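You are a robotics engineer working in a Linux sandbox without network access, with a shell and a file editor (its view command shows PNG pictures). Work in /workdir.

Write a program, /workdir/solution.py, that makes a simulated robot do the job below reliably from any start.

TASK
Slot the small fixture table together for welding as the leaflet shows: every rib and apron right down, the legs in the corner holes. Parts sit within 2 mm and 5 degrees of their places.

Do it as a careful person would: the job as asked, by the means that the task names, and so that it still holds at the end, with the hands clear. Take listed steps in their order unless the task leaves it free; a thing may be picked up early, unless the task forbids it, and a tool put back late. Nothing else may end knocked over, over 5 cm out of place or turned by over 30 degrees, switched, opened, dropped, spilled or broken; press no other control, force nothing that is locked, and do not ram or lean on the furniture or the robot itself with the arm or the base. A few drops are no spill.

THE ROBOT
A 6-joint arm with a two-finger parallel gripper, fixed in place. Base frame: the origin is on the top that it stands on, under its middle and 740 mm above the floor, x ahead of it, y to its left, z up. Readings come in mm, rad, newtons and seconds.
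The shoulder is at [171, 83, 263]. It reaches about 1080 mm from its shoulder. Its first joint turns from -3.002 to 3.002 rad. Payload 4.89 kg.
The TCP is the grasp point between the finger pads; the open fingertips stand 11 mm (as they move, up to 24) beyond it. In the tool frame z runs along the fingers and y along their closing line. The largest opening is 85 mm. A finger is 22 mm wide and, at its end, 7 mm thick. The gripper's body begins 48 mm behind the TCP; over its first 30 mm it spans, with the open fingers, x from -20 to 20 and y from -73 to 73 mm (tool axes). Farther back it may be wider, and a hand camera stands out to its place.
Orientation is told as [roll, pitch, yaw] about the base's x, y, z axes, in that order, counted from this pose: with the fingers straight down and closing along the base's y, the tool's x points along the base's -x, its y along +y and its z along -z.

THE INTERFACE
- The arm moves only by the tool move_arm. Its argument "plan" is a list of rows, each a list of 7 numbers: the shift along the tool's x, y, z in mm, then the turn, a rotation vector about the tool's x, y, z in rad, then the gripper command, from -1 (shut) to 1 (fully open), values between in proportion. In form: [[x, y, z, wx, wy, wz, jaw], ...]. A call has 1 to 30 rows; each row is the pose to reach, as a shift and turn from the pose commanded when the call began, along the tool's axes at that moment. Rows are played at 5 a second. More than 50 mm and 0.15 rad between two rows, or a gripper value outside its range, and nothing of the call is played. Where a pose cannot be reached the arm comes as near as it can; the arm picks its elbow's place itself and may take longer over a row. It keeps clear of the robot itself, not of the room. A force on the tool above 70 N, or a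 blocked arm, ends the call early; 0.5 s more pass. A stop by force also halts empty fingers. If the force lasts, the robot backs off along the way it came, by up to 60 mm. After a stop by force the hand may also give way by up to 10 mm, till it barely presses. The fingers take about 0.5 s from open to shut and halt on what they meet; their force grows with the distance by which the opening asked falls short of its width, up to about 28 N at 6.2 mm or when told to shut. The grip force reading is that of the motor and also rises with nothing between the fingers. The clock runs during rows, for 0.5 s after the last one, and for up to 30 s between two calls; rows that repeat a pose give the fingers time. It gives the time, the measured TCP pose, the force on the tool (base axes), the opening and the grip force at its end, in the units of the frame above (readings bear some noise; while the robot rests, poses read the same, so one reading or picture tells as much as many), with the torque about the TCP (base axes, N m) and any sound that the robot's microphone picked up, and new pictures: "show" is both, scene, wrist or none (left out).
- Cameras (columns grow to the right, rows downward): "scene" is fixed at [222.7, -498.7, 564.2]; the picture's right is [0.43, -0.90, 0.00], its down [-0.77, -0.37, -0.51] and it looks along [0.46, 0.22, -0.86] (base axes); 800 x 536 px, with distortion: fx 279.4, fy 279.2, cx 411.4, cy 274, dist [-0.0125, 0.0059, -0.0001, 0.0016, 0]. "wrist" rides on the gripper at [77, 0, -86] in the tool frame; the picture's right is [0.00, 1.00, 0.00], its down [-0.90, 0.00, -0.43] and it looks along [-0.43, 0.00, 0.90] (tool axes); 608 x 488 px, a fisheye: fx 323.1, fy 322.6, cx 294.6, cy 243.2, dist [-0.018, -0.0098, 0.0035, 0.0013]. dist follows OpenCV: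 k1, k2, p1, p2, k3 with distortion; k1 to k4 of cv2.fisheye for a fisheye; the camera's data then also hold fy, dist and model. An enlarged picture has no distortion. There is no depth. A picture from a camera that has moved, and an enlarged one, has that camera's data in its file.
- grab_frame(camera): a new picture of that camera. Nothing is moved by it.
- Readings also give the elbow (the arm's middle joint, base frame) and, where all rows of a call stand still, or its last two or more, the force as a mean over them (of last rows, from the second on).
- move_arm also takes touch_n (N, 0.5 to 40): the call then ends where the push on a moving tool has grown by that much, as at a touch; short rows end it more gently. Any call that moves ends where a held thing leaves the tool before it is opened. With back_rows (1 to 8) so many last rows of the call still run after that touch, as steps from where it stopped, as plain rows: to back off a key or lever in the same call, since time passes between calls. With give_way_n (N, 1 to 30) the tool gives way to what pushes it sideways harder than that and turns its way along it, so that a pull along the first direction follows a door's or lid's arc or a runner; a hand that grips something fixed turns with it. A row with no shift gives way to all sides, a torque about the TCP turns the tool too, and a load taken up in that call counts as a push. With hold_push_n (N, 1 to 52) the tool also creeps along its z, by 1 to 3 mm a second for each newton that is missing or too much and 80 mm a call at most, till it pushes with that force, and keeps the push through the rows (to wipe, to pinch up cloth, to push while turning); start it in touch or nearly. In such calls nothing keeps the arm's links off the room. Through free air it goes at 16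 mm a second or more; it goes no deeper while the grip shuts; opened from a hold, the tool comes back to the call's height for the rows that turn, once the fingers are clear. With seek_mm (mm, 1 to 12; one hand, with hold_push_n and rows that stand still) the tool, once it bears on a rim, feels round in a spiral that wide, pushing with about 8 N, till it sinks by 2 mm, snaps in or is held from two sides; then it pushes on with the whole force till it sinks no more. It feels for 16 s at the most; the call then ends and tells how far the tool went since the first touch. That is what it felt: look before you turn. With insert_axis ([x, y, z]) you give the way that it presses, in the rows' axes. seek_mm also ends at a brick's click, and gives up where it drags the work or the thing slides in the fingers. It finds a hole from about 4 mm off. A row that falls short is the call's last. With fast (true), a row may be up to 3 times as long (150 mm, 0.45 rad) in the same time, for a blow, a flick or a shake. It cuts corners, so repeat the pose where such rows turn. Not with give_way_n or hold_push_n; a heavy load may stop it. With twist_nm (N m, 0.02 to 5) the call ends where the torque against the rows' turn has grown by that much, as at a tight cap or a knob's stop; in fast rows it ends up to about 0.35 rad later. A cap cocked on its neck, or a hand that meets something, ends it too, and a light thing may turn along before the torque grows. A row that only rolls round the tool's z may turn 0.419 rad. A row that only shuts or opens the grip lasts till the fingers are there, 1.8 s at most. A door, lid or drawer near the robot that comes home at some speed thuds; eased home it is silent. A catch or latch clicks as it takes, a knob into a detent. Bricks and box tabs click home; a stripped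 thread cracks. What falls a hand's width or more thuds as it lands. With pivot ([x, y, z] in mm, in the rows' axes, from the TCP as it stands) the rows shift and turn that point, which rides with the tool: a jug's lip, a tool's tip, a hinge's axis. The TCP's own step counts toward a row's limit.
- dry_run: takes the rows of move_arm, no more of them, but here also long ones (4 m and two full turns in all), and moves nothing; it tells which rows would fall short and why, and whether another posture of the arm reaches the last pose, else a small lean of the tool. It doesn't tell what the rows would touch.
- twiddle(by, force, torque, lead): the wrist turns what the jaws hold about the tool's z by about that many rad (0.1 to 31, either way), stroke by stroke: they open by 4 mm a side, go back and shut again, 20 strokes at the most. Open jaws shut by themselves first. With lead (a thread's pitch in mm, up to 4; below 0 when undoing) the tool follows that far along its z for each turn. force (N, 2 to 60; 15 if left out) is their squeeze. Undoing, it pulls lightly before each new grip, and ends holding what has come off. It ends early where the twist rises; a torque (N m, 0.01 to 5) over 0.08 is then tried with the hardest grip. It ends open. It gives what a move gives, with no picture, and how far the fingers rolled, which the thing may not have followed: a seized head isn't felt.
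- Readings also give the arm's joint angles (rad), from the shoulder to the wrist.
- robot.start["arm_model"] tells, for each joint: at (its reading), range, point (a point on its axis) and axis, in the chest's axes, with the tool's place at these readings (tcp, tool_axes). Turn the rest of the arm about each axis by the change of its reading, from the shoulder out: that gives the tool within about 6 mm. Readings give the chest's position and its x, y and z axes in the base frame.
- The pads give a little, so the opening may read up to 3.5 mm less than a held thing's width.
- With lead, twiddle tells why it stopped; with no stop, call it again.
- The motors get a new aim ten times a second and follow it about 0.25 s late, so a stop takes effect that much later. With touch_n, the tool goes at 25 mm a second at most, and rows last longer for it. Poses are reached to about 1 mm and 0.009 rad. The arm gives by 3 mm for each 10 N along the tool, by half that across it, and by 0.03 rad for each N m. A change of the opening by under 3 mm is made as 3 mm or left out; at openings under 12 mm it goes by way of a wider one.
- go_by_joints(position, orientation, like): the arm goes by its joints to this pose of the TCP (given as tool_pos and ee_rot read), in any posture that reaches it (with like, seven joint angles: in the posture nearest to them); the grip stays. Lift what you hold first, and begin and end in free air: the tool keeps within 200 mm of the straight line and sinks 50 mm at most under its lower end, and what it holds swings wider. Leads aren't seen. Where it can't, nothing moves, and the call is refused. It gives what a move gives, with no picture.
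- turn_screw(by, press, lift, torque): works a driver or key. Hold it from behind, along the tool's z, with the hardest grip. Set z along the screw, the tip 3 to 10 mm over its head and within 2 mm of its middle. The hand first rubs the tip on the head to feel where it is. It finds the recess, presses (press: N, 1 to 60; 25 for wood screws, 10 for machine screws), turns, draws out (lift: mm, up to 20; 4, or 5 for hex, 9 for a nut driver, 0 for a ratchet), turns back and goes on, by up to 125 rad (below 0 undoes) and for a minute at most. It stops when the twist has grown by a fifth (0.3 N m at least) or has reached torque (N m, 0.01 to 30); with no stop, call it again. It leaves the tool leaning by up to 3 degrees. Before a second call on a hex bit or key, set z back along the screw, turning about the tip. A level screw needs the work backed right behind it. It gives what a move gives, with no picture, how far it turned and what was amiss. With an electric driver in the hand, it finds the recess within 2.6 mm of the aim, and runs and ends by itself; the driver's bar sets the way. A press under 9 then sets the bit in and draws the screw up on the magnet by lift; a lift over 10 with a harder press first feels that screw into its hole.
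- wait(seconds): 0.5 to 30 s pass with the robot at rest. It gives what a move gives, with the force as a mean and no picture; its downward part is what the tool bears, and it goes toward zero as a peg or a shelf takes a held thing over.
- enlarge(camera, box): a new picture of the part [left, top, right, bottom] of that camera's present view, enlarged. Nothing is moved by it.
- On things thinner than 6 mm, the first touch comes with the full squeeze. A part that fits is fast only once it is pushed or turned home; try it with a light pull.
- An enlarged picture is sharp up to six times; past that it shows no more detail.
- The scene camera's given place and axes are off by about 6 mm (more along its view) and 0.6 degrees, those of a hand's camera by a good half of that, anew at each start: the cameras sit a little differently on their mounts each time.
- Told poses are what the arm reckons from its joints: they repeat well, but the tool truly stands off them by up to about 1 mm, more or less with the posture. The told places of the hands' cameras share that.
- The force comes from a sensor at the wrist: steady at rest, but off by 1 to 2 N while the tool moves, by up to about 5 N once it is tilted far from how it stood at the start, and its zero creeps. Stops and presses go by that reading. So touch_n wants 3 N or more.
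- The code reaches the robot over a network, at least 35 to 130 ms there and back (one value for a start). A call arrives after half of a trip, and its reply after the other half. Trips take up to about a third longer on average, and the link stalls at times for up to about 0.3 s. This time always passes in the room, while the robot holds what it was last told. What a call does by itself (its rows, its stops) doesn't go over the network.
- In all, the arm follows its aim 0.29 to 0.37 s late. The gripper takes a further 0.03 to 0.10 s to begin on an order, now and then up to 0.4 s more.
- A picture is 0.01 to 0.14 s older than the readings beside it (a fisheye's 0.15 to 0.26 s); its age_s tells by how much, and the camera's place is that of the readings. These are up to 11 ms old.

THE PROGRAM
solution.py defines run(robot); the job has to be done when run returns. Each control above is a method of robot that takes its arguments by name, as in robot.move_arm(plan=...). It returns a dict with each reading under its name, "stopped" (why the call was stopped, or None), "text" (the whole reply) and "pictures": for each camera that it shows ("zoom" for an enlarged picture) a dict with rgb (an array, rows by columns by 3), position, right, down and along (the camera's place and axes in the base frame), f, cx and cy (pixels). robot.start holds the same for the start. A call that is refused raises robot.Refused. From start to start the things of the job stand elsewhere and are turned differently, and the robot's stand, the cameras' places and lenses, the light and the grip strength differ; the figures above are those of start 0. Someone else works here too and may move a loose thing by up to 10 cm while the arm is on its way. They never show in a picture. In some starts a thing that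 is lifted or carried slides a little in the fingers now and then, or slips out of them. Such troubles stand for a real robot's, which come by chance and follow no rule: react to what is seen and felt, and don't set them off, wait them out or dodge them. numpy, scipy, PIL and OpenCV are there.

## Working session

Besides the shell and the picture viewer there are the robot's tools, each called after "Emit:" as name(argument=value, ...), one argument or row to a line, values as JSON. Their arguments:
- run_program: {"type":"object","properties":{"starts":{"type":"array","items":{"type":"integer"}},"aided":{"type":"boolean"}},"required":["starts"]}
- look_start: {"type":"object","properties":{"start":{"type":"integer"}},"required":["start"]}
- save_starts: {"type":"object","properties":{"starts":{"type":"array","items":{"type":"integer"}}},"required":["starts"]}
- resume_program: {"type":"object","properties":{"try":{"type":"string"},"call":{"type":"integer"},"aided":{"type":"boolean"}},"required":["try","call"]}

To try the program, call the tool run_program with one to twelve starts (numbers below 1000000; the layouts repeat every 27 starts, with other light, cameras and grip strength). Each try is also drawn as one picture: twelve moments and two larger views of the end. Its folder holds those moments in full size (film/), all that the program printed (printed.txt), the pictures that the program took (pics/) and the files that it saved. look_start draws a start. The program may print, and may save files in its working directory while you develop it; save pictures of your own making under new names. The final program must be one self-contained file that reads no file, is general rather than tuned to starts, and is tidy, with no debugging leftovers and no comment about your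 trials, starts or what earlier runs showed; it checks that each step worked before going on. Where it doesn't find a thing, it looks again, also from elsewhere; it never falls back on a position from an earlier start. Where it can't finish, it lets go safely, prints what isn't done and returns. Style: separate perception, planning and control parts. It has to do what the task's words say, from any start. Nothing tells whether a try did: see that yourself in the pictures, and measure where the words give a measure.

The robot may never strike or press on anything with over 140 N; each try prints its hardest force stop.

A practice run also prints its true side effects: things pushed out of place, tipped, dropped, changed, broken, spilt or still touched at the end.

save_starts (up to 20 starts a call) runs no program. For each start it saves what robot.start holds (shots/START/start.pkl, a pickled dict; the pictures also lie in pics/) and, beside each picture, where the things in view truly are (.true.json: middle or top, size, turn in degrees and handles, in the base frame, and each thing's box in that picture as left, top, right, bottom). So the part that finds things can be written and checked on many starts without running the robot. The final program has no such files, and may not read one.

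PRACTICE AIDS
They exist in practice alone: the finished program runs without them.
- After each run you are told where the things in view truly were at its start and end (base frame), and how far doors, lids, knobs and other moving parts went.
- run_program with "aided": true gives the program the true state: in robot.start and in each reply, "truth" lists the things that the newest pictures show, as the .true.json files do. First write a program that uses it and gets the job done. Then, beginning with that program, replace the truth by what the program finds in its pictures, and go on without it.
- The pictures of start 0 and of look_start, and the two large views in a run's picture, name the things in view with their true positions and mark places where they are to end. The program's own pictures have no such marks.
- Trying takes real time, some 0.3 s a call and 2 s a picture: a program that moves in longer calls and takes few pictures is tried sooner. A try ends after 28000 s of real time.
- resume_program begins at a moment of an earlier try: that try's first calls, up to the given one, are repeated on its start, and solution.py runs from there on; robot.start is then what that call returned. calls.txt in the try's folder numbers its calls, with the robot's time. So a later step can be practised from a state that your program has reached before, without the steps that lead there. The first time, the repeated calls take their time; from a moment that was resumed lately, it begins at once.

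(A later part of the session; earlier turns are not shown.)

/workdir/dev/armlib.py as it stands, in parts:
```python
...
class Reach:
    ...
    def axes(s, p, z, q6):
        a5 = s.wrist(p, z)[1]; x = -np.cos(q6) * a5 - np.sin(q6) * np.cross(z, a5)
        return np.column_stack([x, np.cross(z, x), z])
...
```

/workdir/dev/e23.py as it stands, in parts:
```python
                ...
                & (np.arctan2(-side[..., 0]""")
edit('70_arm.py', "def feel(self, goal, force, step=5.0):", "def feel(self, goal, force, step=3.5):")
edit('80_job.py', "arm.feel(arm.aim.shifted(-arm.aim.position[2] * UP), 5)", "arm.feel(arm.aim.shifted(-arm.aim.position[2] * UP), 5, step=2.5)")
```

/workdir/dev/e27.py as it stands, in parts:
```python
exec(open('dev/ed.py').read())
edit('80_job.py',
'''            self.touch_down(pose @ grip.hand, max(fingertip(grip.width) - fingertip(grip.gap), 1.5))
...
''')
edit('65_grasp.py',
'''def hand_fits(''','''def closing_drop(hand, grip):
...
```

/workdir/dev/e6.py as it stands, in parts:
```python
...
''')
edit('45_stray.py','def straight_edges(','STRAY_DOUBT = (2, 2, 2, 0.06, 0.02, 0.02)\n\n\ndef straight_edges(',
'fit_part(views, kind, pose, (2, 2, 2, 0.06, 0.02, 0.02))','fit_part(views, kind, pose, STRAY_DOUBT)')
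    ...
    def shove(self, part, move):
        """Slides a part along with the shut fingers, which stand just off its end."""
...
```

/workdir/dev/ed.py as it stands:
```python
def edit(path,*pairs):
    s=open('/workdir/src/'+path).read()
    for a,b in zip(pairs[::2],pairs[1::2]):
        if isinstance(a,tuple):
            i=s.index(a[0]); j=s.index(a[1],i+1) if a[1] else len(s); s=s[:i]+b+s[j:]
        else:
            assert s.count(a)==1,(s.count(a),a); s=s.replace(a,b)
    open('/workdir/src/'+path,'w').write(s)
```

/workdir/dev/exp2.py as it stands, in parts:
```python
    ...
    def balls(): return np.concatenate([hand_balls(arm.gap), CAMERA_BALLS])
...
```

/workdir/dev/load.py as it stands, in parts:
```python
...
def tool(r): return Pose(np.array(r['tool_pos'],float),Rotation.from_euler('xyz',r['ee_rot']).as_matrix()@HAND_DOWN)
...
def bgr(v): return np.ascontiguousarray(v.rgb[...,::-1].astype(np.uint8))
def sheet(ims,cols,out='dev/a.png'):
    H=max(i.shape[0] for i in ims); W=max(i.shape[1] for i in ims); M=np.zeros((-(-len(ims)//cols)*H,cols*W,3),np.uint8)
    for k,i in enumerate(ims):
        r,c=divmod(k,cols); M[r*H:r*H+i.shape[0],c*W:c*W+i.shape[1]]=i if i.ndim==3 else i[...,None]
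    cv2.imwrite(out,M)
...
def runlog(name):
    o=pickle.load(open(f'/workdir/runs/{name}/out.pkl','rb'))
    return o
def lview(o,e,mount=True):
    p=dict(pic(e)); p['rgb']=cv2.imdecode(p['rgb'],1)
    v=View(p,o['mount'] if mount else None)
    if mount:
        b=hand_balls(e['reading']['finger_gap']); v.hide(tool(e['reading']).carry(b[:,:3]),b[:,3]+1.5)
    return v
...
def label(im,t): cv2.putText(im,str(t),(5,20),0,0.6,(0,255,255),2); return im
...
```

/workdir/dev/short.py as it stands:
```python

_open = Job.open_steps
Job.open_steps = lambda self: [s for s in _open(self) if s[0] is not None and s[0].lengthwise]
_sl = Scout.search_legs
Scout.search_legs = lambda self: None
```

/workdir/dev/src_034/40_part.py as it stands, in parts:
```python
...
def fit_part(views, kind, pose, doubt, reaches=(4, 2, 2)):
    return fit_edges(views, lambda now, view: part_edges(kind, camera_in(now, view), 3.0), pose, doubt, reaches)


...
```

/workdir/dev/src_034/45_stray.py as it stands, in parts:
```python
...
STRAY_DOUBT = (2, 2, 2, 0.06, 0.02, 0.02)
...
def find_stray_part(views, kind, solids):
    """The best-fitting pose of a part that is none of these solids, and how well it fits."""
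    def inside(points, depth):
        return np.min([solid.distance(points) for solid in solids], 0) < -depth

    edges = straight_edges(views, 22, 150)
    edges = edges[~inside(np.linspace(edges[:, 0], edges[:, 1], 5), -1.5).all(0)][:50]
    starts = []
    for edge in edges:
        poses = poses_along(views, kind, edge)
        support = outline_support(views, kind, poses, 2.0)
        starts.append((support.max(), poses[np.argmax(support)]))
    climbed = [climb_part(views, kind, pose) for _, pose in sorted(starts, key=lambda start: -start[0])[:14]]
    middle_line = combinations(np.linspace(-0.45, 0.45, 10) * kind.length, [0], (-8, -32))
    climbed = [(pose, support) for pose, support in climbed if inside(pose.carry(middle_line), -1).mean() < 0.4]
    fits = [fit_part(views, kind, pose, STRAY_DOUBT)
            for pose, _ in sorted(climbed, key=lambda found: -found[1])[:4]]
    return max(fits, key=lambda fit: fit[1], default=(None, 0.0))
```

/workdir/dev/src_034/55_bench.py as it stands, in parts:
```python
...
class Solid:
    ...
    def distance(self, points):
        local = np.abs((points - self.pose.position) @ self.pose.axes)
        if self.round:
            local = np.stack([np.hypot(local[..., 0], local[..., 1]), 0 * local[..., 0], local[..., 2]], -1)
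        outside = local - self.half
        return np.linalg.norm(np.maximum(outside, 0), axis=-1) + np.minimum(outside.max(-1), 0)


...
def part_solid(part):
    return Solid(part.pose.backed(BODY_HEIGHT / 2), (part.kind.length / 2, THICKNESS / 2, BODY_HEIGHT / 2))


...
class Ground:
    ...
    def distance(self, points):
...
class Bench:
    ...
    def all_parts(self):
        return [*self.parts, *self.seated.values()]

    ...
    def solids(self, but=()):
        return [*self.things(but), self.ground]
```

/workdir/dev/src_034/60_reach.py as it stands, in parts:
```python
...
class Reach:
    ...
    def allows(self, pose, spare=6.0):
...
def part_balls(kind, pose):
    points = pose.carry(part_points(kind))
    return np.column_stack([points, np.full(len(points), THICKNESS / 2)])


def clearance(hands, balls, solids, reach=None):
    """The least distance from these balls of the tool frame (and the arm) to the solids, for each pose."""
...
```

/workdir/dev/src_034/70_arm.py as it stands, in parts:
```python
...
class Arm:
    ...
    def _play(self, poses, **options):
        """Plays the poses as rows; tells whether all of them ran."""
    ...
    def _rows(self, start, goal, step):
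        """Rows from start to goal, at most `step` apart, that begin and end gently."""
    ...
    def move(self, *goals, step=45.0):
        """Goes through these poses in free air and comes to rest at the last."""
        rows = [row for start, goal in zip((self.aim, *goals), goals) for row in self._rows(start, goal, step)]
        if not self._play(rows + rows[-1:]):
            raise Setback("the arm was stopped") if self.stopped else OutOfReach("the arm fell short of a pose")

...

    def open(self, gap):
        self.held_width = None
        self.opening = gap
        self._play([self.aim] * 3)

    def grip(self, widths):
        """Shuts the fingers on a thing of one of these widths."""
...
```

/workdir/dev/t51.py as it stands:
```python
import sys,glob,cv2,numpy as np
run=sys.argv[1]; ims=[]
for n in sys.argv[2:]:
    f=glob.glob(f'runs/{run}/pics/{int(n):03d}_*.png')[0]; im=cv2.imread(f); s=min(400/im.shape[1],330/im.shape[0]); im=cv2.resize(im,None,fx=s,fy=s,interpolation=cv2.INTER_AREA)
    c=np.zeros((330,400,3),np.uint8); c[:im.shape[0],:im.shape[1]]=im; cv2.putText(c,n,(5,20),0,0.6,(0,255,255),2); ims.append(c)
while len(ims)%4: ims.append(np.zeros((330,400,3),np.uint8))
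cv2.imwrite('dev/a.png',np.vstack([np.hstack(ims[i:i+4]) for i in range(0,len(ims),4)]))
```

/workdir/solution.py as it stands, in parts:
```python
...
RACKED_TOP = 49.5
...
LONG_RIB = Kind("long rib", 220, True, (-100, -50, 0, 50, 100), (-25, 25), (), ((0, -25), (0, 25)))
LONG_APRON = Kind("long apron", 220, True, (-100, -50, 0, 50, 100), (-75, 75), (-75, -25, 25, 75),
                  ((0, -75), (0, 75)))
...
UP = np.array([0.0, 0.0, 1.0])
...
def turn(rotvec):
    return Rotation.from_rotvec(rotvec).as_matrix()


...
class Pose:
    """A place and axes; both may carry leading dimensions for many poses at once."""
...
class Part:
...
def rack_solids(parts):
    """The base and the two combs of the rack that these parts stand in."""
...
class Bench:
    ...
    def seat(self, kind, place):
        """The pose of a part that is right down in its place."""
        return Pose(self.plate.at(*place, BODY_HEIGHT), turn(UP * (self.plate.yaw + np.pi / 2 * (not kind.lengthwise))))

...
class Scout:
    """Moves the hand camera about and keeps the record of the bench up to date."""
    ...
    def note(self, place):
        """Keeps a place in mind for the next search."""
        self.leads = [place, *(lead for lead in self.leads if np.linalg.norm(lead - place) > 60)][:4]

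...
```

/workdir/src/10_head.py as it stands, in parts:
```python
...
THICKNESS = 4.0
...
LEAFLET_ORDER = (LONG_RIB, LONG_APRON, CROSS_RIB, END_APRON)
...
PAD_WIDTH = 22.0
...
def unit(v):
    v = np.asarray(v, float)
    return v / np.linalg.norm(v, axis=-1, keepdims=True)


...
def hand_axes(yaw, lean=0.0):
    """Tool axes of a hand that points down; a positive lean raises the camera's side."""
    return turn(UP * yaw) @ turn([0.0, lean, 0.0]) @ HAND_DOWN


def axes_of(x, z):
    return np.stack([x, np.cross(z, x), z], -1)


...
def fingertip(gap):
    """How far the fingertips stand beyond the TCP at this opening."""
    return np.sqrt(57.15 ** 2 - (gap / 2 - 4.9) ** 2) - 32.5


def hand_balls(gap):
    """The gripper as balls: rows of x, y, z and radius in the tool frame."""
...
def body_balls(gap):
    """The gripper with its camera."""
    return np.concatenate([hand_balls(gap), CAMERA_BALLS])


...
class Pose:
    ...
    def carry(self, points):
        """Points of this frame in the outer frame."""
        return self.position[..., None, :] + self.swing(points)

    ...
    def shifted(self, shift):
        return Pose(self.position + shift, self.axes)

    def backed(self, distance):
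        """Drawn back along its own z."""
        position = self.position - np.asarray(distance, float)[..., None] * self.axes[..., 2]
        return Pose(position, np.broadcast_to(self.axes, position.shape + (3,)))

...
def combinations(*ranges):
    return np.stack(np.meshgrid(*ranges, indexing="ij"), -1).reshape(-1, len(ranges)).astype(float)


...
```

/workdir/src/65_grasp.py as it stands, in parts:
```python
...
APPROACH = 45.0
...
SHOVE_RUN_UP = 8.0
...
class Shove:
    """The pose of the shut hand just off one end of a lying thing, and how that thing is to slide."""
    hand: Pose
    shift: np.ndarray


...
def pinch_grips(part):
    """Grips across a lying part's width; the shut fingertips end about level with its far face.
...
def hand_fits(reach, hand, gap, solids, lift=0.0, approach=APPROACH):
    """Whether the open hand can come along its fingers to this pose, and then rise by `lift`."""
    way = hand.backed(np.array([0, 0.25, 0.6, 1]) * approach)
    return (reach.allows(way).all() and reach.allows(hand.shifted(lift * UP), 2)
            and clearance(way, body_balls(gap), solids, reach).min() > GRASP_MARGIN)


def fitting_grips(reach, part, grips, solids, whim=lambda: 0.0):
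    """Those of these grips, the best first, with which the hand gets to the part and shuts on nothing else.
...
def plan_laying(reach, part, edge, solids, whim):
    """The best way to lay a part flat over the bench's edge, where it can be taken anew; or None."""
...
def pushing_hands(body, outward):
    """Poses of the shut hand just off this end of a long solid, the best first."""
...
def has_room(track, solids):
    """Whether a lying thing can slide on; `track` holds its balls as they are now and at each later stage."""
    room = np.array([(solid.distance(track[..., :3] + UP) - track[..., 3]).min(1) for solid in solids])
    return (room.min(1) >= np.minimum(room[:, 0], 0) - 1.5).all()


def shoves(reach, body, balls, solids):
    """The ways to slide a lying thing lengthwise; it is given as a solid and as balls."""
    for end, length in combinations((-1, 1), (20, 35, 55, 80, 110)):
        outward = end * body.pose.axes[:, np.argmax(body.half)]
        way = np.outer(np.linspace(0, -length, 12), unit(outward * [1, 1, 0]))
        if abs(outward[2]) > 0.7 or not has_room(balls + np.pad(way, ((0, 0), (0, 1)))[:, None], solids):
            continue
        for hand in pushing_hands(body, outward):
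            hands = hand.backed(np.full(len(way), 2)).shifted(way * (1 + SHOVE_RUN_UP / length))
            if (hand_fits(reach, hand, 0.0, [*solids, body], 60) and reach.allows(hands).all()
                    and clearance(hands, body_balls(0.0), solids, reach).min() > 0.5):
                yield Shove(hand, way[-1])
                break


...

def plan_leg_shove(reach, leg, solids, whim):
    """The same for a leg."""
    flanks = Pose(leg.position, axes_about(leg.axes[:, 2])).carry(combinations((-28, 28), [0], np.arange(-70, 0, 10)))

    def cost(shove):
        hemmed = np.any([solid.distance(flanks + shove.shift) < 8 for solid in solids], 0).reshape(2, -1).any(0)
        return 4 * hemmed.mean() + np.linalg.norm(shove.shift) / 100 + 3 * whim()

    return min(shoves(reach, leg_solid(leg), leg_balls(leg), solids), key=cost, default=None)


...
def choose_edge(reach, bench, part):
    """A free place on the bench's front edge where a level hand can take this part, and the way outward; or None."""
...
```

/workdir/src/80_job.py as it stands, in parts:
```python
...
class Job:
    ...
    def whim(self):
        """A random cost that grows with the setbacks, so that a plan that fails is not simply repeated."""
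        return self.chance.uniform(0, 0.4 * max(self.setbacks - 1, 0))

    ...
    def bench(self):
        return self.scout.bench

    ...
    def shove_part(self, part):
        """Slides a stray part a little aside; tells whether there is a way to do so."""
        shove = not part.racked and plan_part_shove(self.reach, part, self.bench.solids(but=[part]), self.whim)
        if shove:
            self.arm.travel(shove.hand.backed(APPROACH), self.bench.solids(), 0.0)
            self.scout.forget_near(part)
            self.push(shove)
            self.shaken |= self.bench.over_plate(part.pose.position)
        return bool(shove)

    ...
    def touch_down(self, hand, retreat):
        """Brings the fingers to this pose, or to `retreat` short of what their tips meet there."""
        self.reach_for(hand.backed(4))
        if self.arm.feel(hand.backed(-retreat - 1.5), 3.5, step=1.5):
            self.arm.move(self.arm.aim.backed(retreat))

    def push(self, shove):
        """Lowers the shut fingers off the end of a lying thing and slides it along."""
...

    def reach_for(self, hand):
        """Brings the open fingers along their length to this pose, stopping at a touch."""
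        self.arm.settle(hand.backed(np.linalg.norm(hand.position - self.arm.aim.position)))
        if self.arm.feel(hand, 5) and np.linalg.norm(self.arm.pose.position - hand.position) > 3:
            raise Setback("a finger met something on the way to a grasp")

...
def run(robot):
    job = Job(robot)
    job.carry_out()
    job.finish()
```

```bash
cd /workdir; cat > dev/t63.py <<'E'
exec(open('dev/load.py').read())
for d in sorted(glob.glob('runs/*/out.pkl')):
    try: o=pickle.load(open(d,'rb'))
    except Exception: continue
    L=o.get('log') if isinstance(o,dict) else None
    if not L: continue
    for i,e in enumerate(L):
        if e.get('tag','').endswith('touch_down') and 'touch_n' in e['kw']:
            h=tool(e['reading']); g=e['reading']['finger_gap']; b=hand_balls(g); b=b[b[:,3]==0]; P=h.carry(b[:,:3]); k=np.argmin(P[:,2])
            print(d.split('/')[1],e['n'],e['tag'].split('/')[-2][:6],'gap',g,'lean %.2f skew %.2f'%(h.axes[2,0],h.axes[2,1]),'low',P[k].round(1),'stop' if e['stopped'] else '-', 'then',L[i+2]['reading']['finger_gap'] if e['stopped'] else L[i+1]['reading']['finger_gap'])
E
python dev/t63.py | tail -50; python - <<'E'
import pickle
o=pickle.load(open('/workdir/runs/035_start418/out.pkl','rb')); print(o['log'][120]['text'][:600])
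E
```

```text
020_start118 212 push gap 0.0 lean 0.00 skew 0.00 low [ 431.9 -256.4   28.2] - then 0.0
020_start118 231 take_p gap 58.5 lean -0.03 skew 0.34 low [ 216.9 -300.6   12.8] - then 40.1
020_start118 423 push gap 0.0 lean 0.00 skew 0.00 low [ 219.3 -348.6    5.4] - then 0.0
020_start118 440 take_p gap 58.1 lean 0.00 skew 0.00 low [ 344.7 -164.8   22.5] - then 40.1
020_start118 504 take_p gap 58.1 lean 0.00 skew -0.00 low [ 397.5 -275.7   -0. ] stop then 45.6
020_start118 548 take_p gap 58.5 lean 0.00 skew 0.00 low [ 529.3 -301.7   -0. ] stop then 40.1
021_start121 228 push gap 0.0 lean 0.29 skew -0.00 low [ 234.5 -188.    27.2] stop then 0.0
021_start121 339 push gap 0.0 lean 0.29 skew 0.00 low [ 220.5 -184.8   22. ] - then 0.0
021_start121 363 take_p gap 58.4 lean 0.25 skew 0.02 low [ 443.  -192.     2.3] - then 39.9
021_start121 483 take_p gap 58.4 lean -0.00 skew -0.01 low [ 299.8 -165.2   23.9] stop then 39.9
021_start123 234 take_p gap 58.0 lean 0.01 skew -0.05 low [ 347.8 -344.9    0. ] stop then 39.6
021_start123 274 take_p gap 58.0 lean 0.07 skew -0.14 low [ 298.6 -339.5    2.8] stop then 45.6
032_start325 290 push gap 0.0 lean 0.30 skew 0.00 low [ 226.4 -176.3   27.5] - then 0.0
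032_start325 308 take_p gap 58.4 lean 0.39 skew 0.61 low [ 426.5 -191.4    3.7] stop then 4.0
032_start325 351 take_p gap 58.4 lean 0.00 skew -0.01 low [ 398.9 -184.3   -0.1] stop then 39.9
033_start342 229 take_p gap 58.0 lean 0.00 skew 0.00 low [ 299.7 -391.5   10. ] - then 39.9
033_start342 315 take_p gap 58.0 lean 0.00 skew -0.00 low [ 492.7 -190.    -0.1] stop then 45.6
033_start344 276 take_p gap 58.4 lean 0.25 skew 0.00 low [ 280.  -192.2    0.1] stop then 40.0
033_start347 204 push gap 0.0 lean -0.00 skew -0.00 low [ 427.  -288.     6.2] - then 0.0
033_start347 264 take_p gap 58.3 lean 0.00 skew -0.05 low [ 273.1 -295.4   -0.2] stop then 39.7
033_start347 287 take_p gap 58.3 lean -0.00 skew -0.01 low [ 584.7 -226.3   -1. ] - then 45.6
033_start350 163 take_p gap 58.3 lean -0.11 skew 0.01 low [ 167.2 -728.5   14.7] - then 40.0
035_start418 121 take_p gap 58.4 lean 0.24 skew -0.10 low [ 462.7 -485.2    4.2] stop then 0.0
035_start418 235 push gap 0.0 lean -0.00 skew 0.00 low [ 361.8 -384.5   28. ] - then 0.0
time_s: 948.8
tool_pos: [428.8, -479.2, 29.0]
ee_rot: [-0.103, 0.244, -1.595]
wrist_force: [0.1, 0.6, -0.1]
torque: [-0.01, 0.03, 0.01]
finger_gap: 58.4
finger_force: 0.1
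joint angles: [-1.143, 0.745, 0.0, 1.646, 2.126, 1.559, 0.438]
elbow: [186.0, -259.1, 575.0]
joints allow a turn about the tool's z of: [2.618, -3.491]
chest position: [0.0, -0.1, 263.0]
chest axes: [[1.0, 0.0, 0.0], [0.0, 1.0, 0.0], [0.0, 0.0, 1.0]]
stops so far: 1, the hardest at 70 N
stopped in row 6: the force on the tool changed by as much as was asked; the commanded pose now lies on the row's line, as far along as the t
```

```bash
cd /workdir; ls runs/035_start418/pics/*.png | sed 's/.*\///' | awk -F_ '$1>90 && $1<135' | tr '\n' ' '; python dev/t51.py 035_start418 95 102 111 113 115 130 >/dev/null
```

```text
Traceback (most recent call last):
  File "/workdir/dev/t51.py", line 4, in <module>
    f=glob.glob(f'runs/{run}/pics/{int(n):03d}_*.png')[0]; im=cv2.imread(f); s=min(400/im.shape[1],330/im.shape[0]); im=cv2.resize(im,None,fx=s,fy=s,interpolation=cv2.INTER_AREA)
      ~~~~~~~~~~~~~~~~~~~~~~~~~~~~~~~~~~~~~~~~~~~~~~~~^^^
IndexError: list index out of range
```

View /workdir/dev/a.png

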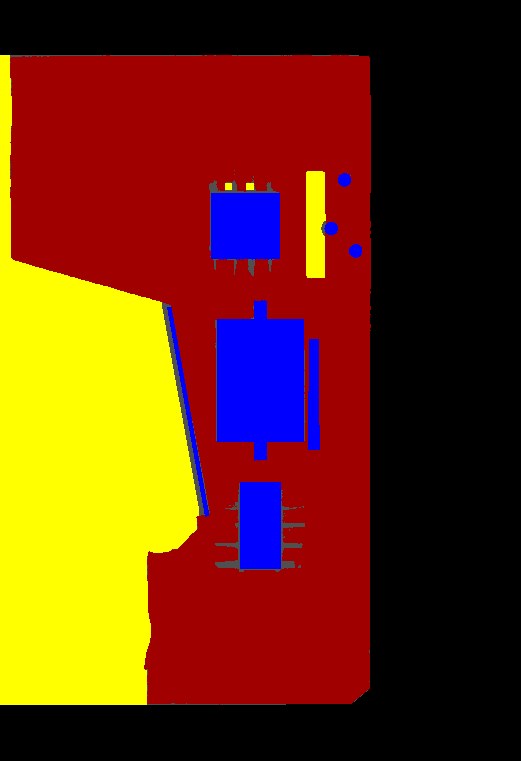

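```bash
cd /workdir; cat > dev/t64.py <<'E'
exec(open('dev/load.py').read())
o=runlog(sys.argv[1]); a,b=map(int,sys.argv[2:4]); ims=[]
for e in o['log'][a-1:b]:
    if e['call'] in ('enlarge','grab_frame'):
        im=bgr(lview(o,e)); s=min(330/im.shape[1],300/im.shape[0]); ims.append(label(cv2.resize(im,None,fx=s,fy=s,interpolation=cv2.INTER_AREA),e['n']))
sheet(ims[-10:],5)
E
python dev/t64.py 035_start418 93 131
```

```text
(no output)
```

View /workdir/dev/a.png

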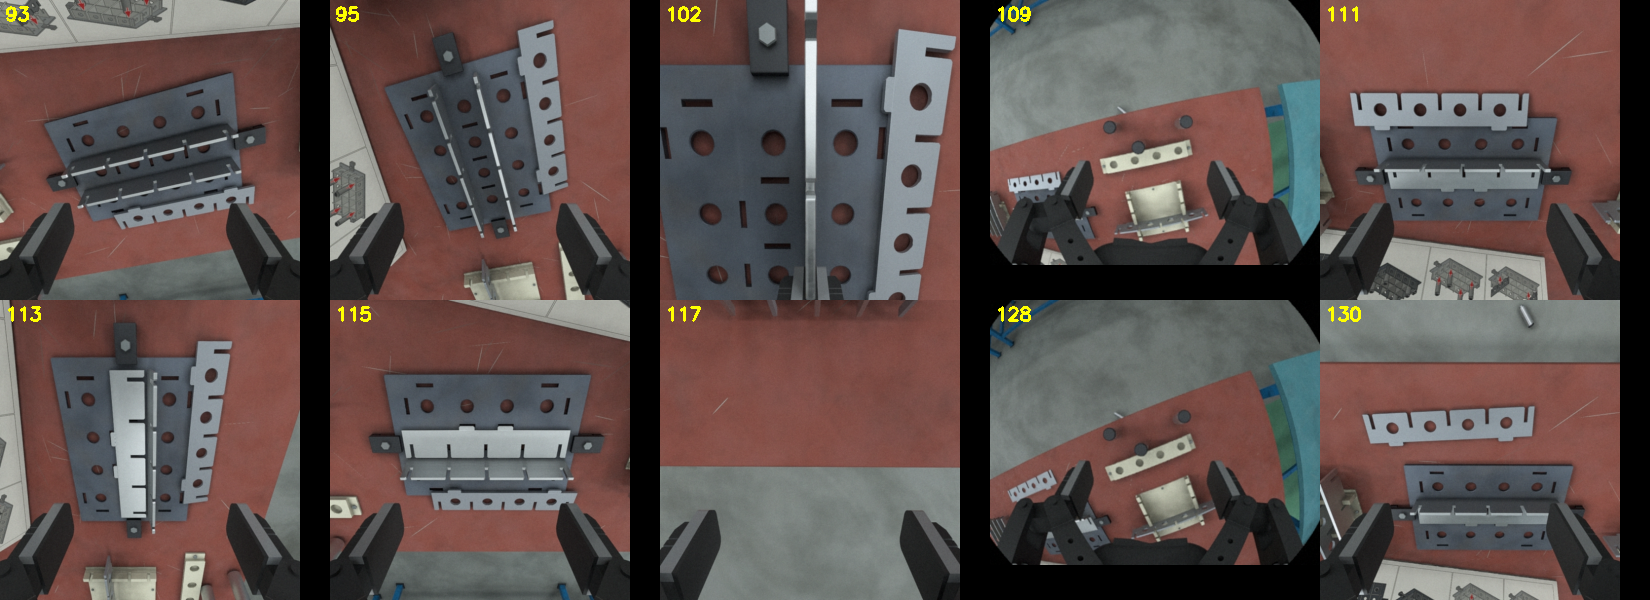

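```bash
cd /workdir; cat > dev/e28.py <<'E'
exec(open('dev/ed.py').read())
edit('45_stray.py',
'''        return np.min([solid.distance(points) for solid in solids], 0) < -depth

    edges =''','''        return np.min([solid.distance(points) for solid in solids], 0) < -depth

    def unknown(fits):
        middle_line = combinations(np.linspace(-0.45, 0.45, 10) * kind.length, [0], (-8, -32))
        return [(pose, support) for pose, support in fits if inside(pose.carry(middle_line), -1).mean() < 0.4]

    edges =''',
'''    middle_line = combinations(np.linspace(-0.45, 0.45, 10) * kind.length, [0], (-8, -32))
    climbed = [(pose, support) for pose, support in climbed if inside(pose.carry(middle_line), -1).mean() < 0.4]
    fits = [fit_part(views, kind, pose, STRAY_DOUBT)
            for pose, _ in sorted(climbed, key=lambda found: -found[1])[:4]]
    return max(fits, key''','''    fits = [fit_part(views, kind, pose, STRAY_DOUBT)
            for pose, _ in sorted(unknown(climbed), key=lambda found: -found[1])[:4]]
    return max(unknown(fits), key''')
E
python dev/e28.py; sed -n 72,95p src/45_stray.py
```

```text
def find_stray_part(views, kind, solids):
    """The best-fitting pose of a part that is none of these solids, and how well it fits."""
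    def inside(points, depth):
        return np.min([solid.distance(points) for solid in solids], 0) < -depth

    def unknown(fits):
        middle_line = combinations(np.linspace(-0.45, 0.45, 10) * kind.length, [0], (-8, -32))
        return [(pose, support) for pose, support in fits if inside(pose.carry(middle_line), -1).mean() < 0.4]

    edges = straight_edges(views, 22, 150)
    edges = edges[~inside(np.linspace(edges[:, 0], edges[:, 1], 5), -1.5).all(0)][:50]
    starts = []
    for edge in edges:
        poses = poses_along(views, kind, edge)
        support = outline_support(views, kind, poses, 2.0)
        starts.append((support.max(), poses[np.argmax(support)]))
    climbed = [climb_part(views, kind, pose) for _, pose in sorted(starts, key=lambda start: -start[0])[:14]]
    fits = [fit_part(views, kind, pose, STRAY_DOUBT)
            for pose, _ in sorted(unknown(climbed), key=lambda found: -found[1])[:4]]
    return max(unknown(fits), key=lambda fit: fit[1], default=(None, 0.0))
```

```bash
cd /workdir; cat > dev/e29.py <<'E'
exec(open('dev/ed.py').read())
edit('45_stray.py','def unknown(fits):','def unknown(fits, depth):','inside(pose.carry(middle_line), -1).mean() < 0.4]','inside(pose.carry(middle_line), depth).mean() < 0.4]',
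'unknown(climbed)','unknown(climbed, -1)','unknown(fits),','unknown(fits, 0),')
E
python dev/e29.py; cat >> dev/short.py <<'E'
_gb = Scout.get_bearings
def gb(self):
    _gb(self); b = self.bench
    for pl in LONG_RIB.places: b.seated[pl] = Part(LONG_RIB, b.seat(LONG_RIB, pl))
    row = [Part(LONG_APRON, Pose(np.array([x, -810.5, RACKED_TOP]), turn(UP * np.pi / 2)), True) for x in (246, 282, 318, 354)]
    b.parts = [p for p in b.parts if not p.kind.lengthwise] + [row[1]]
    b.fixtures = [f for f in b.fixtures if f.pose.position[1] > -700] + rack_solids(row)
    self.note(np.array([430, -480, 0.]))
Scout.get_bearings = gb
E
cat src/*.py dev/main.py dev/short.py > solution.py
```

```text
(no output)
```

Emit:
resume_program(
  try="034_start418",
  call=231,
)

```text
start 418: the program ran to its end; ended at 1048 s after 159 calls; force stops 0; side effects: table leg on the floor; picture: runs/036_start418/film.png
truly, at the start (base frame, mm): long rib middle [354.0, -810.0, 27.0], turned 90.0 degrees; long apron middle [318.0, -810.0, 27.0], turned 90.0 degrees; long apron middle [282.0, -810.0, 27.0], turned 90.0 degrees; long rib middle [246.0, -810.0, 27.0], turned 90.0 degrees; cross rib middle [330.0, -282.0, 27.0], turned -180.0 degrees; end apron middle [330.0, -246.0, 27.0], turned -180.0 degrees; cross rib middle [330.0, -210.0, 27.0], turned -180.0 degrees; cross rib middle [330.0, -174.0, 27.0], turned -180.0 degrees; end apron middle [330.0, -138.0, 27.0], turned -180.0 degrees; table leg middle [499.0, -902.0, 41.0], turned -30.0 degrees; table leg middle [521.0, -760.0, 41.0], turned 168.0 degrees; table leg middle [472.0, -805.0, 41.0], turned -79.0 degrees; table leg middle [384.0, -660.0, 41.0], turned -81.0 degrees; fixture table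 leaflet middle [96.0, -424.0, 133.0], turned 79.0 degrees
truly, at the end (base frame, mm): long rib middle [355.0, -500.0, 23.0], turned 90.0 degrees; long apron middle [255.0, -500.0, 23.0], turned -90.0 degrees; long apron middle [405.0, -500.0, 23.0], turned 90.0 degrees; long rib middle [305.0, -500.0, 23.0], turned 90.0 degrees; cross rib middle [330.0, -282.0, 27.0], turned -180.0 degrees; end apron middle [330.0, -246.0, 27.0], turned -180.0 degrees; cross rib middle [330.0, -210.0, 27.0], turned -180.0 degrees; cross rib middle [330.0, -174.0, 27.0], turned -180.0 degrees; end apron middle [330.0, -138.0, 27.0], turned -180.0 degrees; table leg middle [499.0, -902.0, 41.0], turned -30.0 degrees; table leg middle [521.0, -760.0, 41.0], turned 168.0 degrees; table leg middle [472.0, -805.0, 41.0], turned -79.0 degrees; fixture table leaflet middle [96.0, -424.0, 133.0], turned 79.0 degrees
Setback: the held thing slipped in or out of the fingers.
The table is slotted together.
```

```bash
cd /workdir; cp dev/solution_034.py solution.py; awk '$1>60' runs/036_start418/trace.txt | cut -c1-150; python dev/t63.py | grep 036_
```

```text
  67   787 find_stray_part (P[ 446.6 -473.2    2.1], 0.94) [3.8s]
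  67   787 plan_seating None [0.0s]
  67   787 choose_edge ([ 547.3  -214.88    0.  ], [1. 0. 0.]) [0.1s]
  69   795 fit_bench_edge ([ 549.51 -214.87    0.  ], [1. 0. 0.]) [0.0s]
  69   795 plan_laying Move(cost 0.10 w40 P[ 564.  -214.8    2. ]) [0.3s]
  77   817 STOP advance_part/lay_on_edge stopped in row 10: the held thing left the tool; the commanded pose is now the measured one
  77   817 SETBACK the held thing slipped in or out of the fingers [ 497.8 -318.6   71.7]
  88   846 find_stray_part (P[ 486.7 -375.9    2.2], 0.92) [3.9s]
  94   864 find_stray_part (P[ 486.6 -376.1    1.6], 0.93) [4.0s]
  96   872 fit_seated_part long rib d[ 0.08 -0.26 -0.8 ] r[-0.  5.  1.] 0.84 [0.1s]
  99   881 fit_seated_part long rib d[-0.35  0.07 -0.37] r[ 1.  0. -0.] 0.90 [0.1s]
  99   881 plan_seating None [0.4s]
  99   881 plan_seating Move(cost 0.00 w4 P[ 404.9 -501.2   46. ]) [0.1s]
 101   887 fit_racked_part long apron d[-0.77 -0.2   0.52] r[-0.  1.  3.] 0.98 [0.1s]
 108   907 fit_held_part long apron d[ 0.29  0.47 -0.  ] r[ 0.  3. -2.] 0.92 [0.4s]
 110   911 lower 0.03 [0.0s]
 115   921 fit_seated_part long apron d[ 0.18 -0.3  -0.42] r[-1.  6.  1.] 0.87 [0.1s]
 118   931 plan_seating None [0.4s]
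 118   931 choose_edge ([ 547.3  -214.88    0.  ], [1. 0. 0.]) [0.1s]
 121   942 fit_bench_edge ([ 549.45 -214.87    0.  ], [1. 0. 0.]) [0.0s]
 121   942 plan_laying Move(cost 0.00 w40 P[ 563.9 -214.8    2. ]) [0.5s]
 141   997 find_stray_part (P[ 562.7 -214.3    1.9], 0.87) [4.2s]
 141   997 plan_seating Move(cost 0.55 w4 P[ 254.9 -501.5   46. ]) [0.1s]
 150  1032 fit_held_part long apron d[ 2.65 -0.59 -6.6 ] r[ 0. -3.  1.] 0.96 [0.4s]
 153  1036 lower -0.99 [0.0s]
 158  1046 fit_seated_part long apron d[ 0.27 -0.16  0.28] r[-1.  1.  0.] 0.75 [0.1s]
 159  1048 END
036_start418 73 take_p gap 58.0 lean -0.00 skew -0.15 low [ 462.7 -463.5    0. ] stop then 40.0
036_start418 125 take_p gap 58.4 lean -0.01 skew 0.00 low [ 431.  -364.     0.3] stop then 40.0
```

```bash
cd /workdir; python - <<'E'
import json,glob
f=sorted(glob.glob('shots/13/pics/*.true.json')); print(f); d=json.load(open(f[0])); print(json.dumps(d)[:700])
E
ls runs | grep -c . ; ls shots | tr '\n' ' '
```

```text
['shots/13/pics/000_scene.true.json', 'shots/13/pics/000_wrist.true.json']
{"time_s": 0.0, "things": [{"name": "long rib", "centre": [354.0, -810.0, 27.0], "size": [220.0, 4.0, 46.0], "yaw": 90.0, "tilt": 0, "foot_top_z": [5.0, 50.0], "box": [390, 324, 393, 356]}, {"name": "long apron", "centre": [318.0, -810.0, 27.0], "size": [220.0, 4.0, 46.0], "yaw": 90.0, "tilt": 0, "foot_top_z": [5.0, 50.0], "box": [398, 324, 403, 356]}, {"name": "long apron", "centre": [282.0, -810.0, 27.0], "size": [220.0, 4.0, 46.0], "yaw": 90.0, "tilt": 0, "foot_top_z": [5.0, 50.0], "box": [407, 324, 413, 356]}, {"name": "long rib", "centre": [246.0, -810.0, 27.0], "size": [220.0, 4.0, 46.0], "yaw": 90.0, "tilt": 0, "foot_top_z": [5.0, 50.0], "box": [416, 323, 423, 355]}, {"name": "cross r
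142
0 1 10 1000 1001 1002 1003 1004 1005 1006 1007 1008 1009 1010 1011 1012 1013 1014 1015 1016 1017 1018 1019 1020 1021 1022 1023 1024 1025 1026 1027 1028 1029 1030 1031 1032 1033 1034 1035 1036 1037 1038 1039 1040 1041 1042 1043 1044 1045 1046 1047 1048 1049 1050 1051 1052 1053 1054 1055 1056 1057 1058 1059 1060 1061 1062 1063 1064 1065 1066 1067 1068 1069 1070 1071 1072 1073 1074 1075 1076 1077 1078 1079 1080 1081 1082 1083 1084 1085 1086 1087 1088 1089 1090 1091 1092 1093 1094 1095 1096 1097 1098 1099 11 12 13 14 15 16 17 18 19 2 20 204 21 22 23 24 25 26 27 28 29 3 4 5 6 7 8 9 
```

```bash
cd /workdir; cat > dev/t65.py <<'E'
exec(open('dev/load.py').read())
import json
ims=[]
for s in range(27):
    T=json.load(open(f'shots/{s}/pics/000_scene.true.json'))['things']
    L=[t for t in T if t['name'].startswith('long')]; S=[t for t in T if t['name'] in('cross rib','end apron')]; G=[t for t in T if 'leg' in t['name']]
    if not L or not S: print(s,'?'); continue
    a=np.mean([t['centre'] for t in L],0); b=np.mean([t['centre'] for t in S],0); u=unit((b-a)*[1,1,0]); c=a+u*310; v=np.cross(UP,u)
    if (np.array([171,83,0])-c)@v<0: v=-v
    print(s,len(L),len(S),[(int((g['centre']-c)@u),int((g['centre']-c)@v)) for g in G])
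E
python dev/t65.py
```

```text
0 4 5 [(-423, -198), (-327, -141), (-287, -90), (-199, -202)]
1 4 5 [(-424, -208), (-327, -141), (-234, -77), (-14, -180)]
2 4 5 [(-451, -192), (-327, -141), (-355, -212), (-165, -158)]
3 4 5 [(-442, -109), (-380, -214), (-262, -203), (-138, -157)]
4 4 5 [(-443, -117), (-441, -196), (-332, -109), (-163, -158)]
5 4 5 [(-385, -205), (-311, -203), (-169, -187), (-38, -154)]
6 4 5 [(-446, -123), (-319, -172), (-82, -175), (-139, -174)]
7 4 5 [(-463, -204), (-375, -212), (-237, -207), (-63, -155)]
8 4 5 [(-377, -143), (-357, -206), (-269, -103), (-72, -149)]
9 4 5 [(-443, -170), (-363, -221), (-243, -212), (-161, -109)]
10 4 5 [(-377, -143), (-335, -202), (-89, -181), (-15, -170)]
11 4 5 [(-459, -156), (-268, -87), (-242, -225), (-161, -124)]
12 4 5 [(-388, -213), (-304, -215), (-298, -84), (-162, -143)]
13 4 5 [(-391, -203), (-249, -218), (-296, -171), (-155, -76)]
14 4 5 [(-438, -95), (-378, -101), (-246, -83), (-83, -194)]
15 4 5 [(-380, -205), (-315, -206), (-190, -208), (-185, -124)]
16 4 5 [(-466, -120), (-327, -141), (-273, -206), (-101, -164)]
17 4 5 [(-437, -167), (-367, -208), (-166, -173), (-217, -79)]
18 4 5 [(-352, -202), (-290, -88), (-150, -180), (-59, -148)]
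19 4 5 [(-268, -228), (-209, -209), (-278, -138), (-143, -174)]
20 4 5 [(-478, -73), (-365, -214), (-284, -169), (-145, -153)]
21 4 5 [(-359, -196), (-274, -205), (-278, -138), (-181, -206)]
22 4 5 [(-385, -231), (-327, -141), (-341, -199), (-129, -142)]
23 4 5 [(-445, -178), (-328, -177), (-149, -171), (-219, -172)]
24 4 5 [(-344, -218), (-295, -221), (-144, -192), (-51, -154)]
25 4 5 [(-395, -196), (-311, -191), (-278, -138), (-221, -194)]
26 4 5 [(-383, -175), (-300, -200), (-251, -202), (-140, -91)]
```

```bash
cd /workdir; cat > dev/t66.py <<'E'
import glob,re,collections
C=collections.Counter(); n=0
for f in sorted(glob.glob('runs/*/trace.txt')):
    L=open(f).read().splitlines(); run=f.split('/')[1]
    if int(run[:3])<15: continue
    forced=any(' DROP ' in l for l in L); n+=1; ev=[]
    for i,l in enumerate(L):
        if 'STOP' in l and 'held thing left' in l:
            if any(' DROP ' in x for x in L[max(0,i-2):i]): continue
            tag=l.split()[3].split('/')[-1]; C[tag]+=1; pos=re.search(r'\[.*\]',L[i+1]); ev.append((tag,re.search(r'row (\d+)',l).group(1),pos and ' '.join(pos.group(0).split())))
    if ev: print(run,'F' if forced else '',ev)
print(n,C)
E
python dev/t66.py | cut -c1-230
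```

```text
017_start38 F [('take_leg', '5', '[ 387.5 -675.1 106.4]')]
017_start41 F [('lay_down', '30', '[ 508.8 -287.2 115.4]')]
018_start102 F [('move_part', '5', '[ 328.2 -154.7 66.8]')]
018_start103 F [('slot_in', '17', '[ 347.8 -533.1 107.8]')]
018_start105 F [('bring_leg', '30', '[ 420.6 -373.2 53.8]')]
019_start103 F [('bring_leg', '14', '[ 244.7 -615.1 142.7]'), ('bring_leg', '8', '[ 389.5 -438.4 153.3]')]
019_start109 F [('take_leg', '3', '[ 361.3 -736.3 57.5]'), ('take_leg', '3', '[ 366.4 -735.2 56.6]'), ('bring_leg', '1', '[ 324.1 -775.6 62. ]'), ('take_leg', '3', '[ 375.9 -744. 55.1]'), ('take_leg', '3', '[ 347.5 -738.2 57.9]')]
020_start112 F [('bring_leg', '24', '[ 482.3 -362.2 85.6]'), ('bring_leg', '12', '[ 349. -374.5 141.6]')]
020_start118 F [('slot_in', '5', '[ 329. -331.9 102. ]'), ('slot_in', '14', '[ 331. -236.6 116.4]'), ('slot_in', '11', '[ 327.5 -395.1 116.5]')]
020_start120 F [('take_leg', '3', '[ 432.2 -363.6 49.8]')]
021_start113 F [('slot_in', '6', '[ 354. -719.1 79.2]')]
021_start123 F [('lay_on_edge', '10', '[ 407.2 -347. 77. ]')]
021_start125 F [('slot_in', '6', '[ 277.9 -655. 78.5]')]
024_start231  [('slot_in', '8', '[ 279.1 -324.5 109.5]')]
032_start325  [('slot_in', '8', '[ 331.2 -193.8 109. ]')]
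033_start341  [('slot_in', '6', '[ 278.8 -674.6 79.7]')]
033_start342  [('slot_in', '13', '[ 329.1 -408.6 110.3]')]
033_start344  [('slot_in', '15', '[ 333.3 -267.7 115.6]'), ('bring_leg', '7', '[ 440. -569.3 104.9]')]
033_start347  [('slot_in', '12', '[ 329.6 -396. 108.9]'), ('bring_leg', '6', '[ 418. -754.8 109.5]')]
033_start350  [('slot_in', '13', '[ 212.7 -627.4 79.8]')]
036_start418  [('lay_on_edge', '10', '[ 497.8 -318.6 71.7]')]
70 Counter({'slot_in': 13, 'bring_leg': 8, 'take_leg': 6, 'lay_on_edge': 2, 'lay_down': 1, 'move_part': 1})
```

```bash
cd /workdir; cat > dev/e30.py <<'E'
exec(open('dev/ed.py').read())
s=open('src/65_grasp.py').read()
a=s.index('def shoves(reach'); b=s.index('def plan_leg_shove(')
s=s[:a]+'''def free_ways(balls, direction, lengths, solids):
    """The ways, as rows of shifts, by which a lying thing can slide in this direction and stay on the bench."""
    direction = unit(direction * [1, 1, 0])
    for length in lengths:
        way = np.outer(np.linspace(0, length, 12), direction)
        ahead = balls[:, :3].mean(0) * [1, 1, 0] + (length + 25) * direction
        if (has_room(balls + np.pad(way, ((0, 0), (0, 1)))[:, None], solids)
                and min(solid.distance(ahead) for solid in solids) <= 0):
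            yield way


def sliding_hand(reach, hands, way, body, solids):
    """The first of these poses that the shut hand gets to and can go this way from, or None."""
    for hand in hands:
        track = hand.backed(np.full(len(way), 2)).shifted(way)
        if (hand_fits(reach, hand, 0.0, [*solids, body], 60) and reach.allows(track).all()
                and clearance(track, body_balls(0.0), solids, reach).min() > 0.5):
            return hand
    return None


def shoves(reach, body, balls, solids):
    """The ways to push a lying thing lengthwise; it is given as a solid and as balls."""
    along = body.pose.axes[:, np.argmax(body.half)]
    for outward in (-along, along) if abs(along[2]) < 0.7 else ():
        for way in free_ways(balls, -outward, (20, 35, 55, 80, 110), solids):
            with_run_up = way * (1 + SHOVE_RUN_UP / np.linalg.norm(way[-1]))
            if hand := sliding_hand(reach, pushing_hands(body, outward), with_run_up, body, solids):
                yield Shove(hand, way[-1])


def drags(reach, part, solids):
    """The ways to draw a flat part sideways with the shut fingertips on its face."""
    body, (along, normal, across) = part_solid(part), part.pose.axes.T
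    for direction in (-across, across) if abs(normal[2]) > 0.95 else ():
        place = body.pose.position + 6 * direction + (THICKNESS + 2 * abs(across[2]) * PAD_WIDTH + fingertip(0)) * UP
        hands = [Pose(place, hand_axes(np.arctan2(*along[1::-1]) + quarters * np.pi / 2)) for quarters in (0, 2, 1, -1)]
        for way in free_ways(part_balls(part.kind, part.pose), direction, (20, 35, 55), solids):
            if hand := sliding_hand(reach, hands, way, body, solids):
                yield Shove(hand, way[-1], True)


def plan_part_shove(reach, part, solids, whim):
    """A push that slides a part out from beside whatever keeps the fingers off it, or None.

    Where none frees it at once, the longest is taken.
    """
    middles = [grip for grip in pinch_grips(part) if grip.cost < 2.2]

    def cost(shove):
        easiest = next(fitting_grips(reach, Part(part.kind, part.pose.shifted(shove.shift)), middles, solids), None)
        length = np.linalg.norm(shove.shift) / 100
        return (easiest.cost + length if easiest else 5 - length) + 0.5 * shove.drags + 3 * whim()

    pushes = shoves(reach, part_solid(part), part_balls(part.kind, part.pose), solids)
    return min((*pushes, *drags(reach, part, solids)), key=cost, default=None)


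'''+s[b:]
open('src/65_grasp.py','w').write(s)
edit('65_grasp.py','''    """The pose of the shut hand just off one end of a lying thing, and how that thing is to slide."""
    hand: Pose
    shift: np.ndarray
''','''    """The pose of the shut hand just off a lying thing, and how that thing is to slide."""
    hand: Pose
    shift: np.ndarray
    drags: bool = False  # the fingertips bear on its face rather than on its end
''','''    """The same for a leg."""''','''    """A push that slides a lying leg out from beside what hems it in, or None."""''')
edit('70_arm.py','''    def open(self, gap):''','''    def rub(self, shift, force):
        """Goes by this shift while the fingertips press down with this force."""
        self._play([self.aim] * 5 + self._rows(self.aim, self.aim.shifted(shift), 4), hold_push_n=force)
        self.aim = self.pose

    def open(self, gap):''')
edit('80_job.py','''            self.push(shove)
            self.shaken |=''','''            (self.drag if shove.drags else self.push)(shove)
            self.shaken |=''',
'''    def reach_for(self, hand):''','''    def drag(self, shove):
        """Sets the shut fingertips on a flat part and draws it along."""
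        self.touch_down(shove.hand.backed(-THICKNESS), 0.5)
        self.arm.rub(shove.shift, 10)
        self.arm.move(self.arm.aim.backed(APPROACH), step=15)

    def reach_for(self, hand):''')
E
python dev/e30.py
cat > dev/t67.py <<'E'
exec(open('dev/load.py').read())
R,B,part=pickle.load(open('dev/w418.pkl','rb')); B.parts.remove(part)
K={k.name:k for k in LEAFLET_ORDER}
for p in B.all_parts(): p.kind=K[p.kind.name]
def show(P):
    sol=B.solids(but=[P]); t=time.time(); edge=choose_edge(R,B,P); m=plan_laying(R,P,edge,sol,lambda:0); s=plan_part_shove(R,P,sol,lambda:0)
    m2=s and plan_laying(R,Part(P.kind,P.pose.shifted(s.shift)),edge,sol,lambda:0)
    print('lay',m and round(m.grip.cost,2),'shove',s and (s.drags,s.shift.round(),s.hand.position.round()),'then',m2 and round(m2.grip.cost,2),'%.1fs'%(time.time()-t))
flat=lambda x,y,z,sg:Pose(np.array([x+20*sg,y,z]),axes_of(np.array([0,1.,0]),np.array([sg,0,0.])))
for sg in (1,-1):
  for x in (438,443,448): show(Part(LONG_APRON,flat(x+(sg>0)*5.5,-490,2,sg)))
  for x in (378,385,395): show(Part(LONG_APRON,flat(x+(sg>0)*5.5,-490,8,sg)))
del B.seated[(0,25)]
show(Part(LONG_RIB,flat(329.5,-502,8,1)))
E
python dev/t67.py
```

```text
lay 2.64 shove (True, array([20.,  0.,  0.]), array([ 450., -490.,   30.])) then 0.0 5.3s
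lay 2.64 shove (True, array([20.,  0.,  0.]), array([ 454., -490.,   30.])) then 0.0 5.2s
lay 0.28 shove (False, array([ 0., 20.,  0.]), array([ 454., -617.,   26.])) then 0.28 1.2s
lay None shove (True, array([20.,  0.,  0.]), array([ 390., -490.,   36.])) then 0.0 5.3s
lay None shove (True, array([20.,  0.,  0.]), array([ 396., -490.,   36.])) then 0.0 5.6s
lay 0.28 shove (False, array([ 0., 20.,  0.]), array([ 400., -617.,   32.])) then 0.28 1.6s
lay 2.64 shove (True, array([20., -0., -0.]), array([ 444., -490.,   30.])) then 0.0 5.5s
lay 2.64 shove (True, array([20., -0., -0.]), array([ 449., -490.,   30.])) then 0.0 5.6s
lay 2.64 shove (True, array([20., -0., -0.]), array([ 454., -490.,   30.])) then 0.0 5.6s
lay None shove (True, array([35., -0., -0.]), array([ 384., -490.,   36.])) then 0.0 6.8s
lay None shove (True, array([20., -0., -0.]), array([ 391., -490.,   36.])) then 0.0 5.8s
lay 2.39 shove (True, array([20., -0., -0.]), array([ 401., -490.,   36.])) then 0.0 4.9s
lay None shove (True, array([-35.,  -0.,  -0.]), array([ 324., -502.,   36.])) then 0.0 2.6s
```

```bash
cd /workdir; sed -i 's/for pl in LONG_RIB.places: b.seated/for pl in LONG_RIB.places[:1]: b.seated/; s/self.note(np.array(\[430, -480, 0.\]))/self.note(np.array([470, -450, 0.])); self.note(np.array([330, -500, 0.]))/' dev/short.py; cat src/*.py dev/main.py dev/short.py > solution.py; sed -n 358,362p runs/035_start418/calls.txt; wc -l runs/035_start418/calls.txt
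```

```text
358 965.8 s move_arm
359 965.9 s grab_frame
360 969.9 s move_arm
361 969.9 s enlarge
362 974.8 s move_arm
565 runs/035_start418/calls.txt
```

Emit:
resume_program(
  try="035_start418",
  call=361,
)

```text
start 418: the program ran to its end; ended at 2269 s after 488 calls; force stops 1, the hardest at 70 N; side effects: table leg on the floor; picture: runs/037_start418/film.png
truly, at the start (base frame, mm): long rib middle [354.0, -810.0, 27.0], turned 90.0 degrees; long apron middle [318.0, -810.0, 27.0], turned 90.0 degrees; long apron middle [282.0, -810.0, 27.0], turned 90.0 degrees; long rib middle [246.0, -810.0, 27.0], turned 90.0 degrees; cross rib middle [330.0, -282.0, 27.0], turned -180.0 degrees; end apron middle [330.0, -246.0, 27.0], turned -180.0 degrees; cross rib middle [330.0, -210.0, 27.0], turned -180.0 degrees; cross rib middle [330.0, -174.0, 27.0], turned -180.0 degrees; end apron middle [330.0, -138.0, 27.0], turned -180.0 degrees; table leg middle [499.0, -902.0, 41.0], turned -30.0 degrees; table leg middle [521.0, -760.0, 41.0], turned 168.0 degrees; table leg middle [472.0, -805.0, 41.0], turned -79.0 degrees; table leg middle [384.0, -660.0, 41.0], turned -81.0 degrees; fixture table leaflet middle [96.0, -424.0, 133.0], turned 79.0 degrees
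truly, at the end (base frame, mm): long rib middle [355.0, -500.0, 23.0], turned 90.0 degrees; long apron middle [473.0, -446.0, 2.0], turned 93.0 degrees; long apron middle [282.0, -810.0, 27.0], turned 90.0 degrees; long rib middle [317.0, -503.0, 8.0], turned 90.0 degrees; cross rib middle [330.0, -282.0, 27.0], turned -180.0 degrees; end apron middle [330.0, -246.0, 27.0], turned -180.0 degrees; cross rib middle [330.0, -210.0, 27.0], turned -180.0 degrees; cross rib middle [330.0, -174.0, 27.0], turned -180.0 degrees; end apron middle [330.0, -138.0, 27.0], turned -180.0 degrees; table leg middle [499.0, -902.0, 41.0], turned -30.0 degrees; table leg middle [521.0, -760.0, 41.0], turned 168.0 degrees; table leg middle [472.0, -805.0, 41.0], turned -79.0 degrees; fixture table leaflet middle [96.0, -424.0, 133.0], turned 79.0 degrees
Not done: long rib at (0, 25), long apron at (0, -75), long apron at (0, 75).
```

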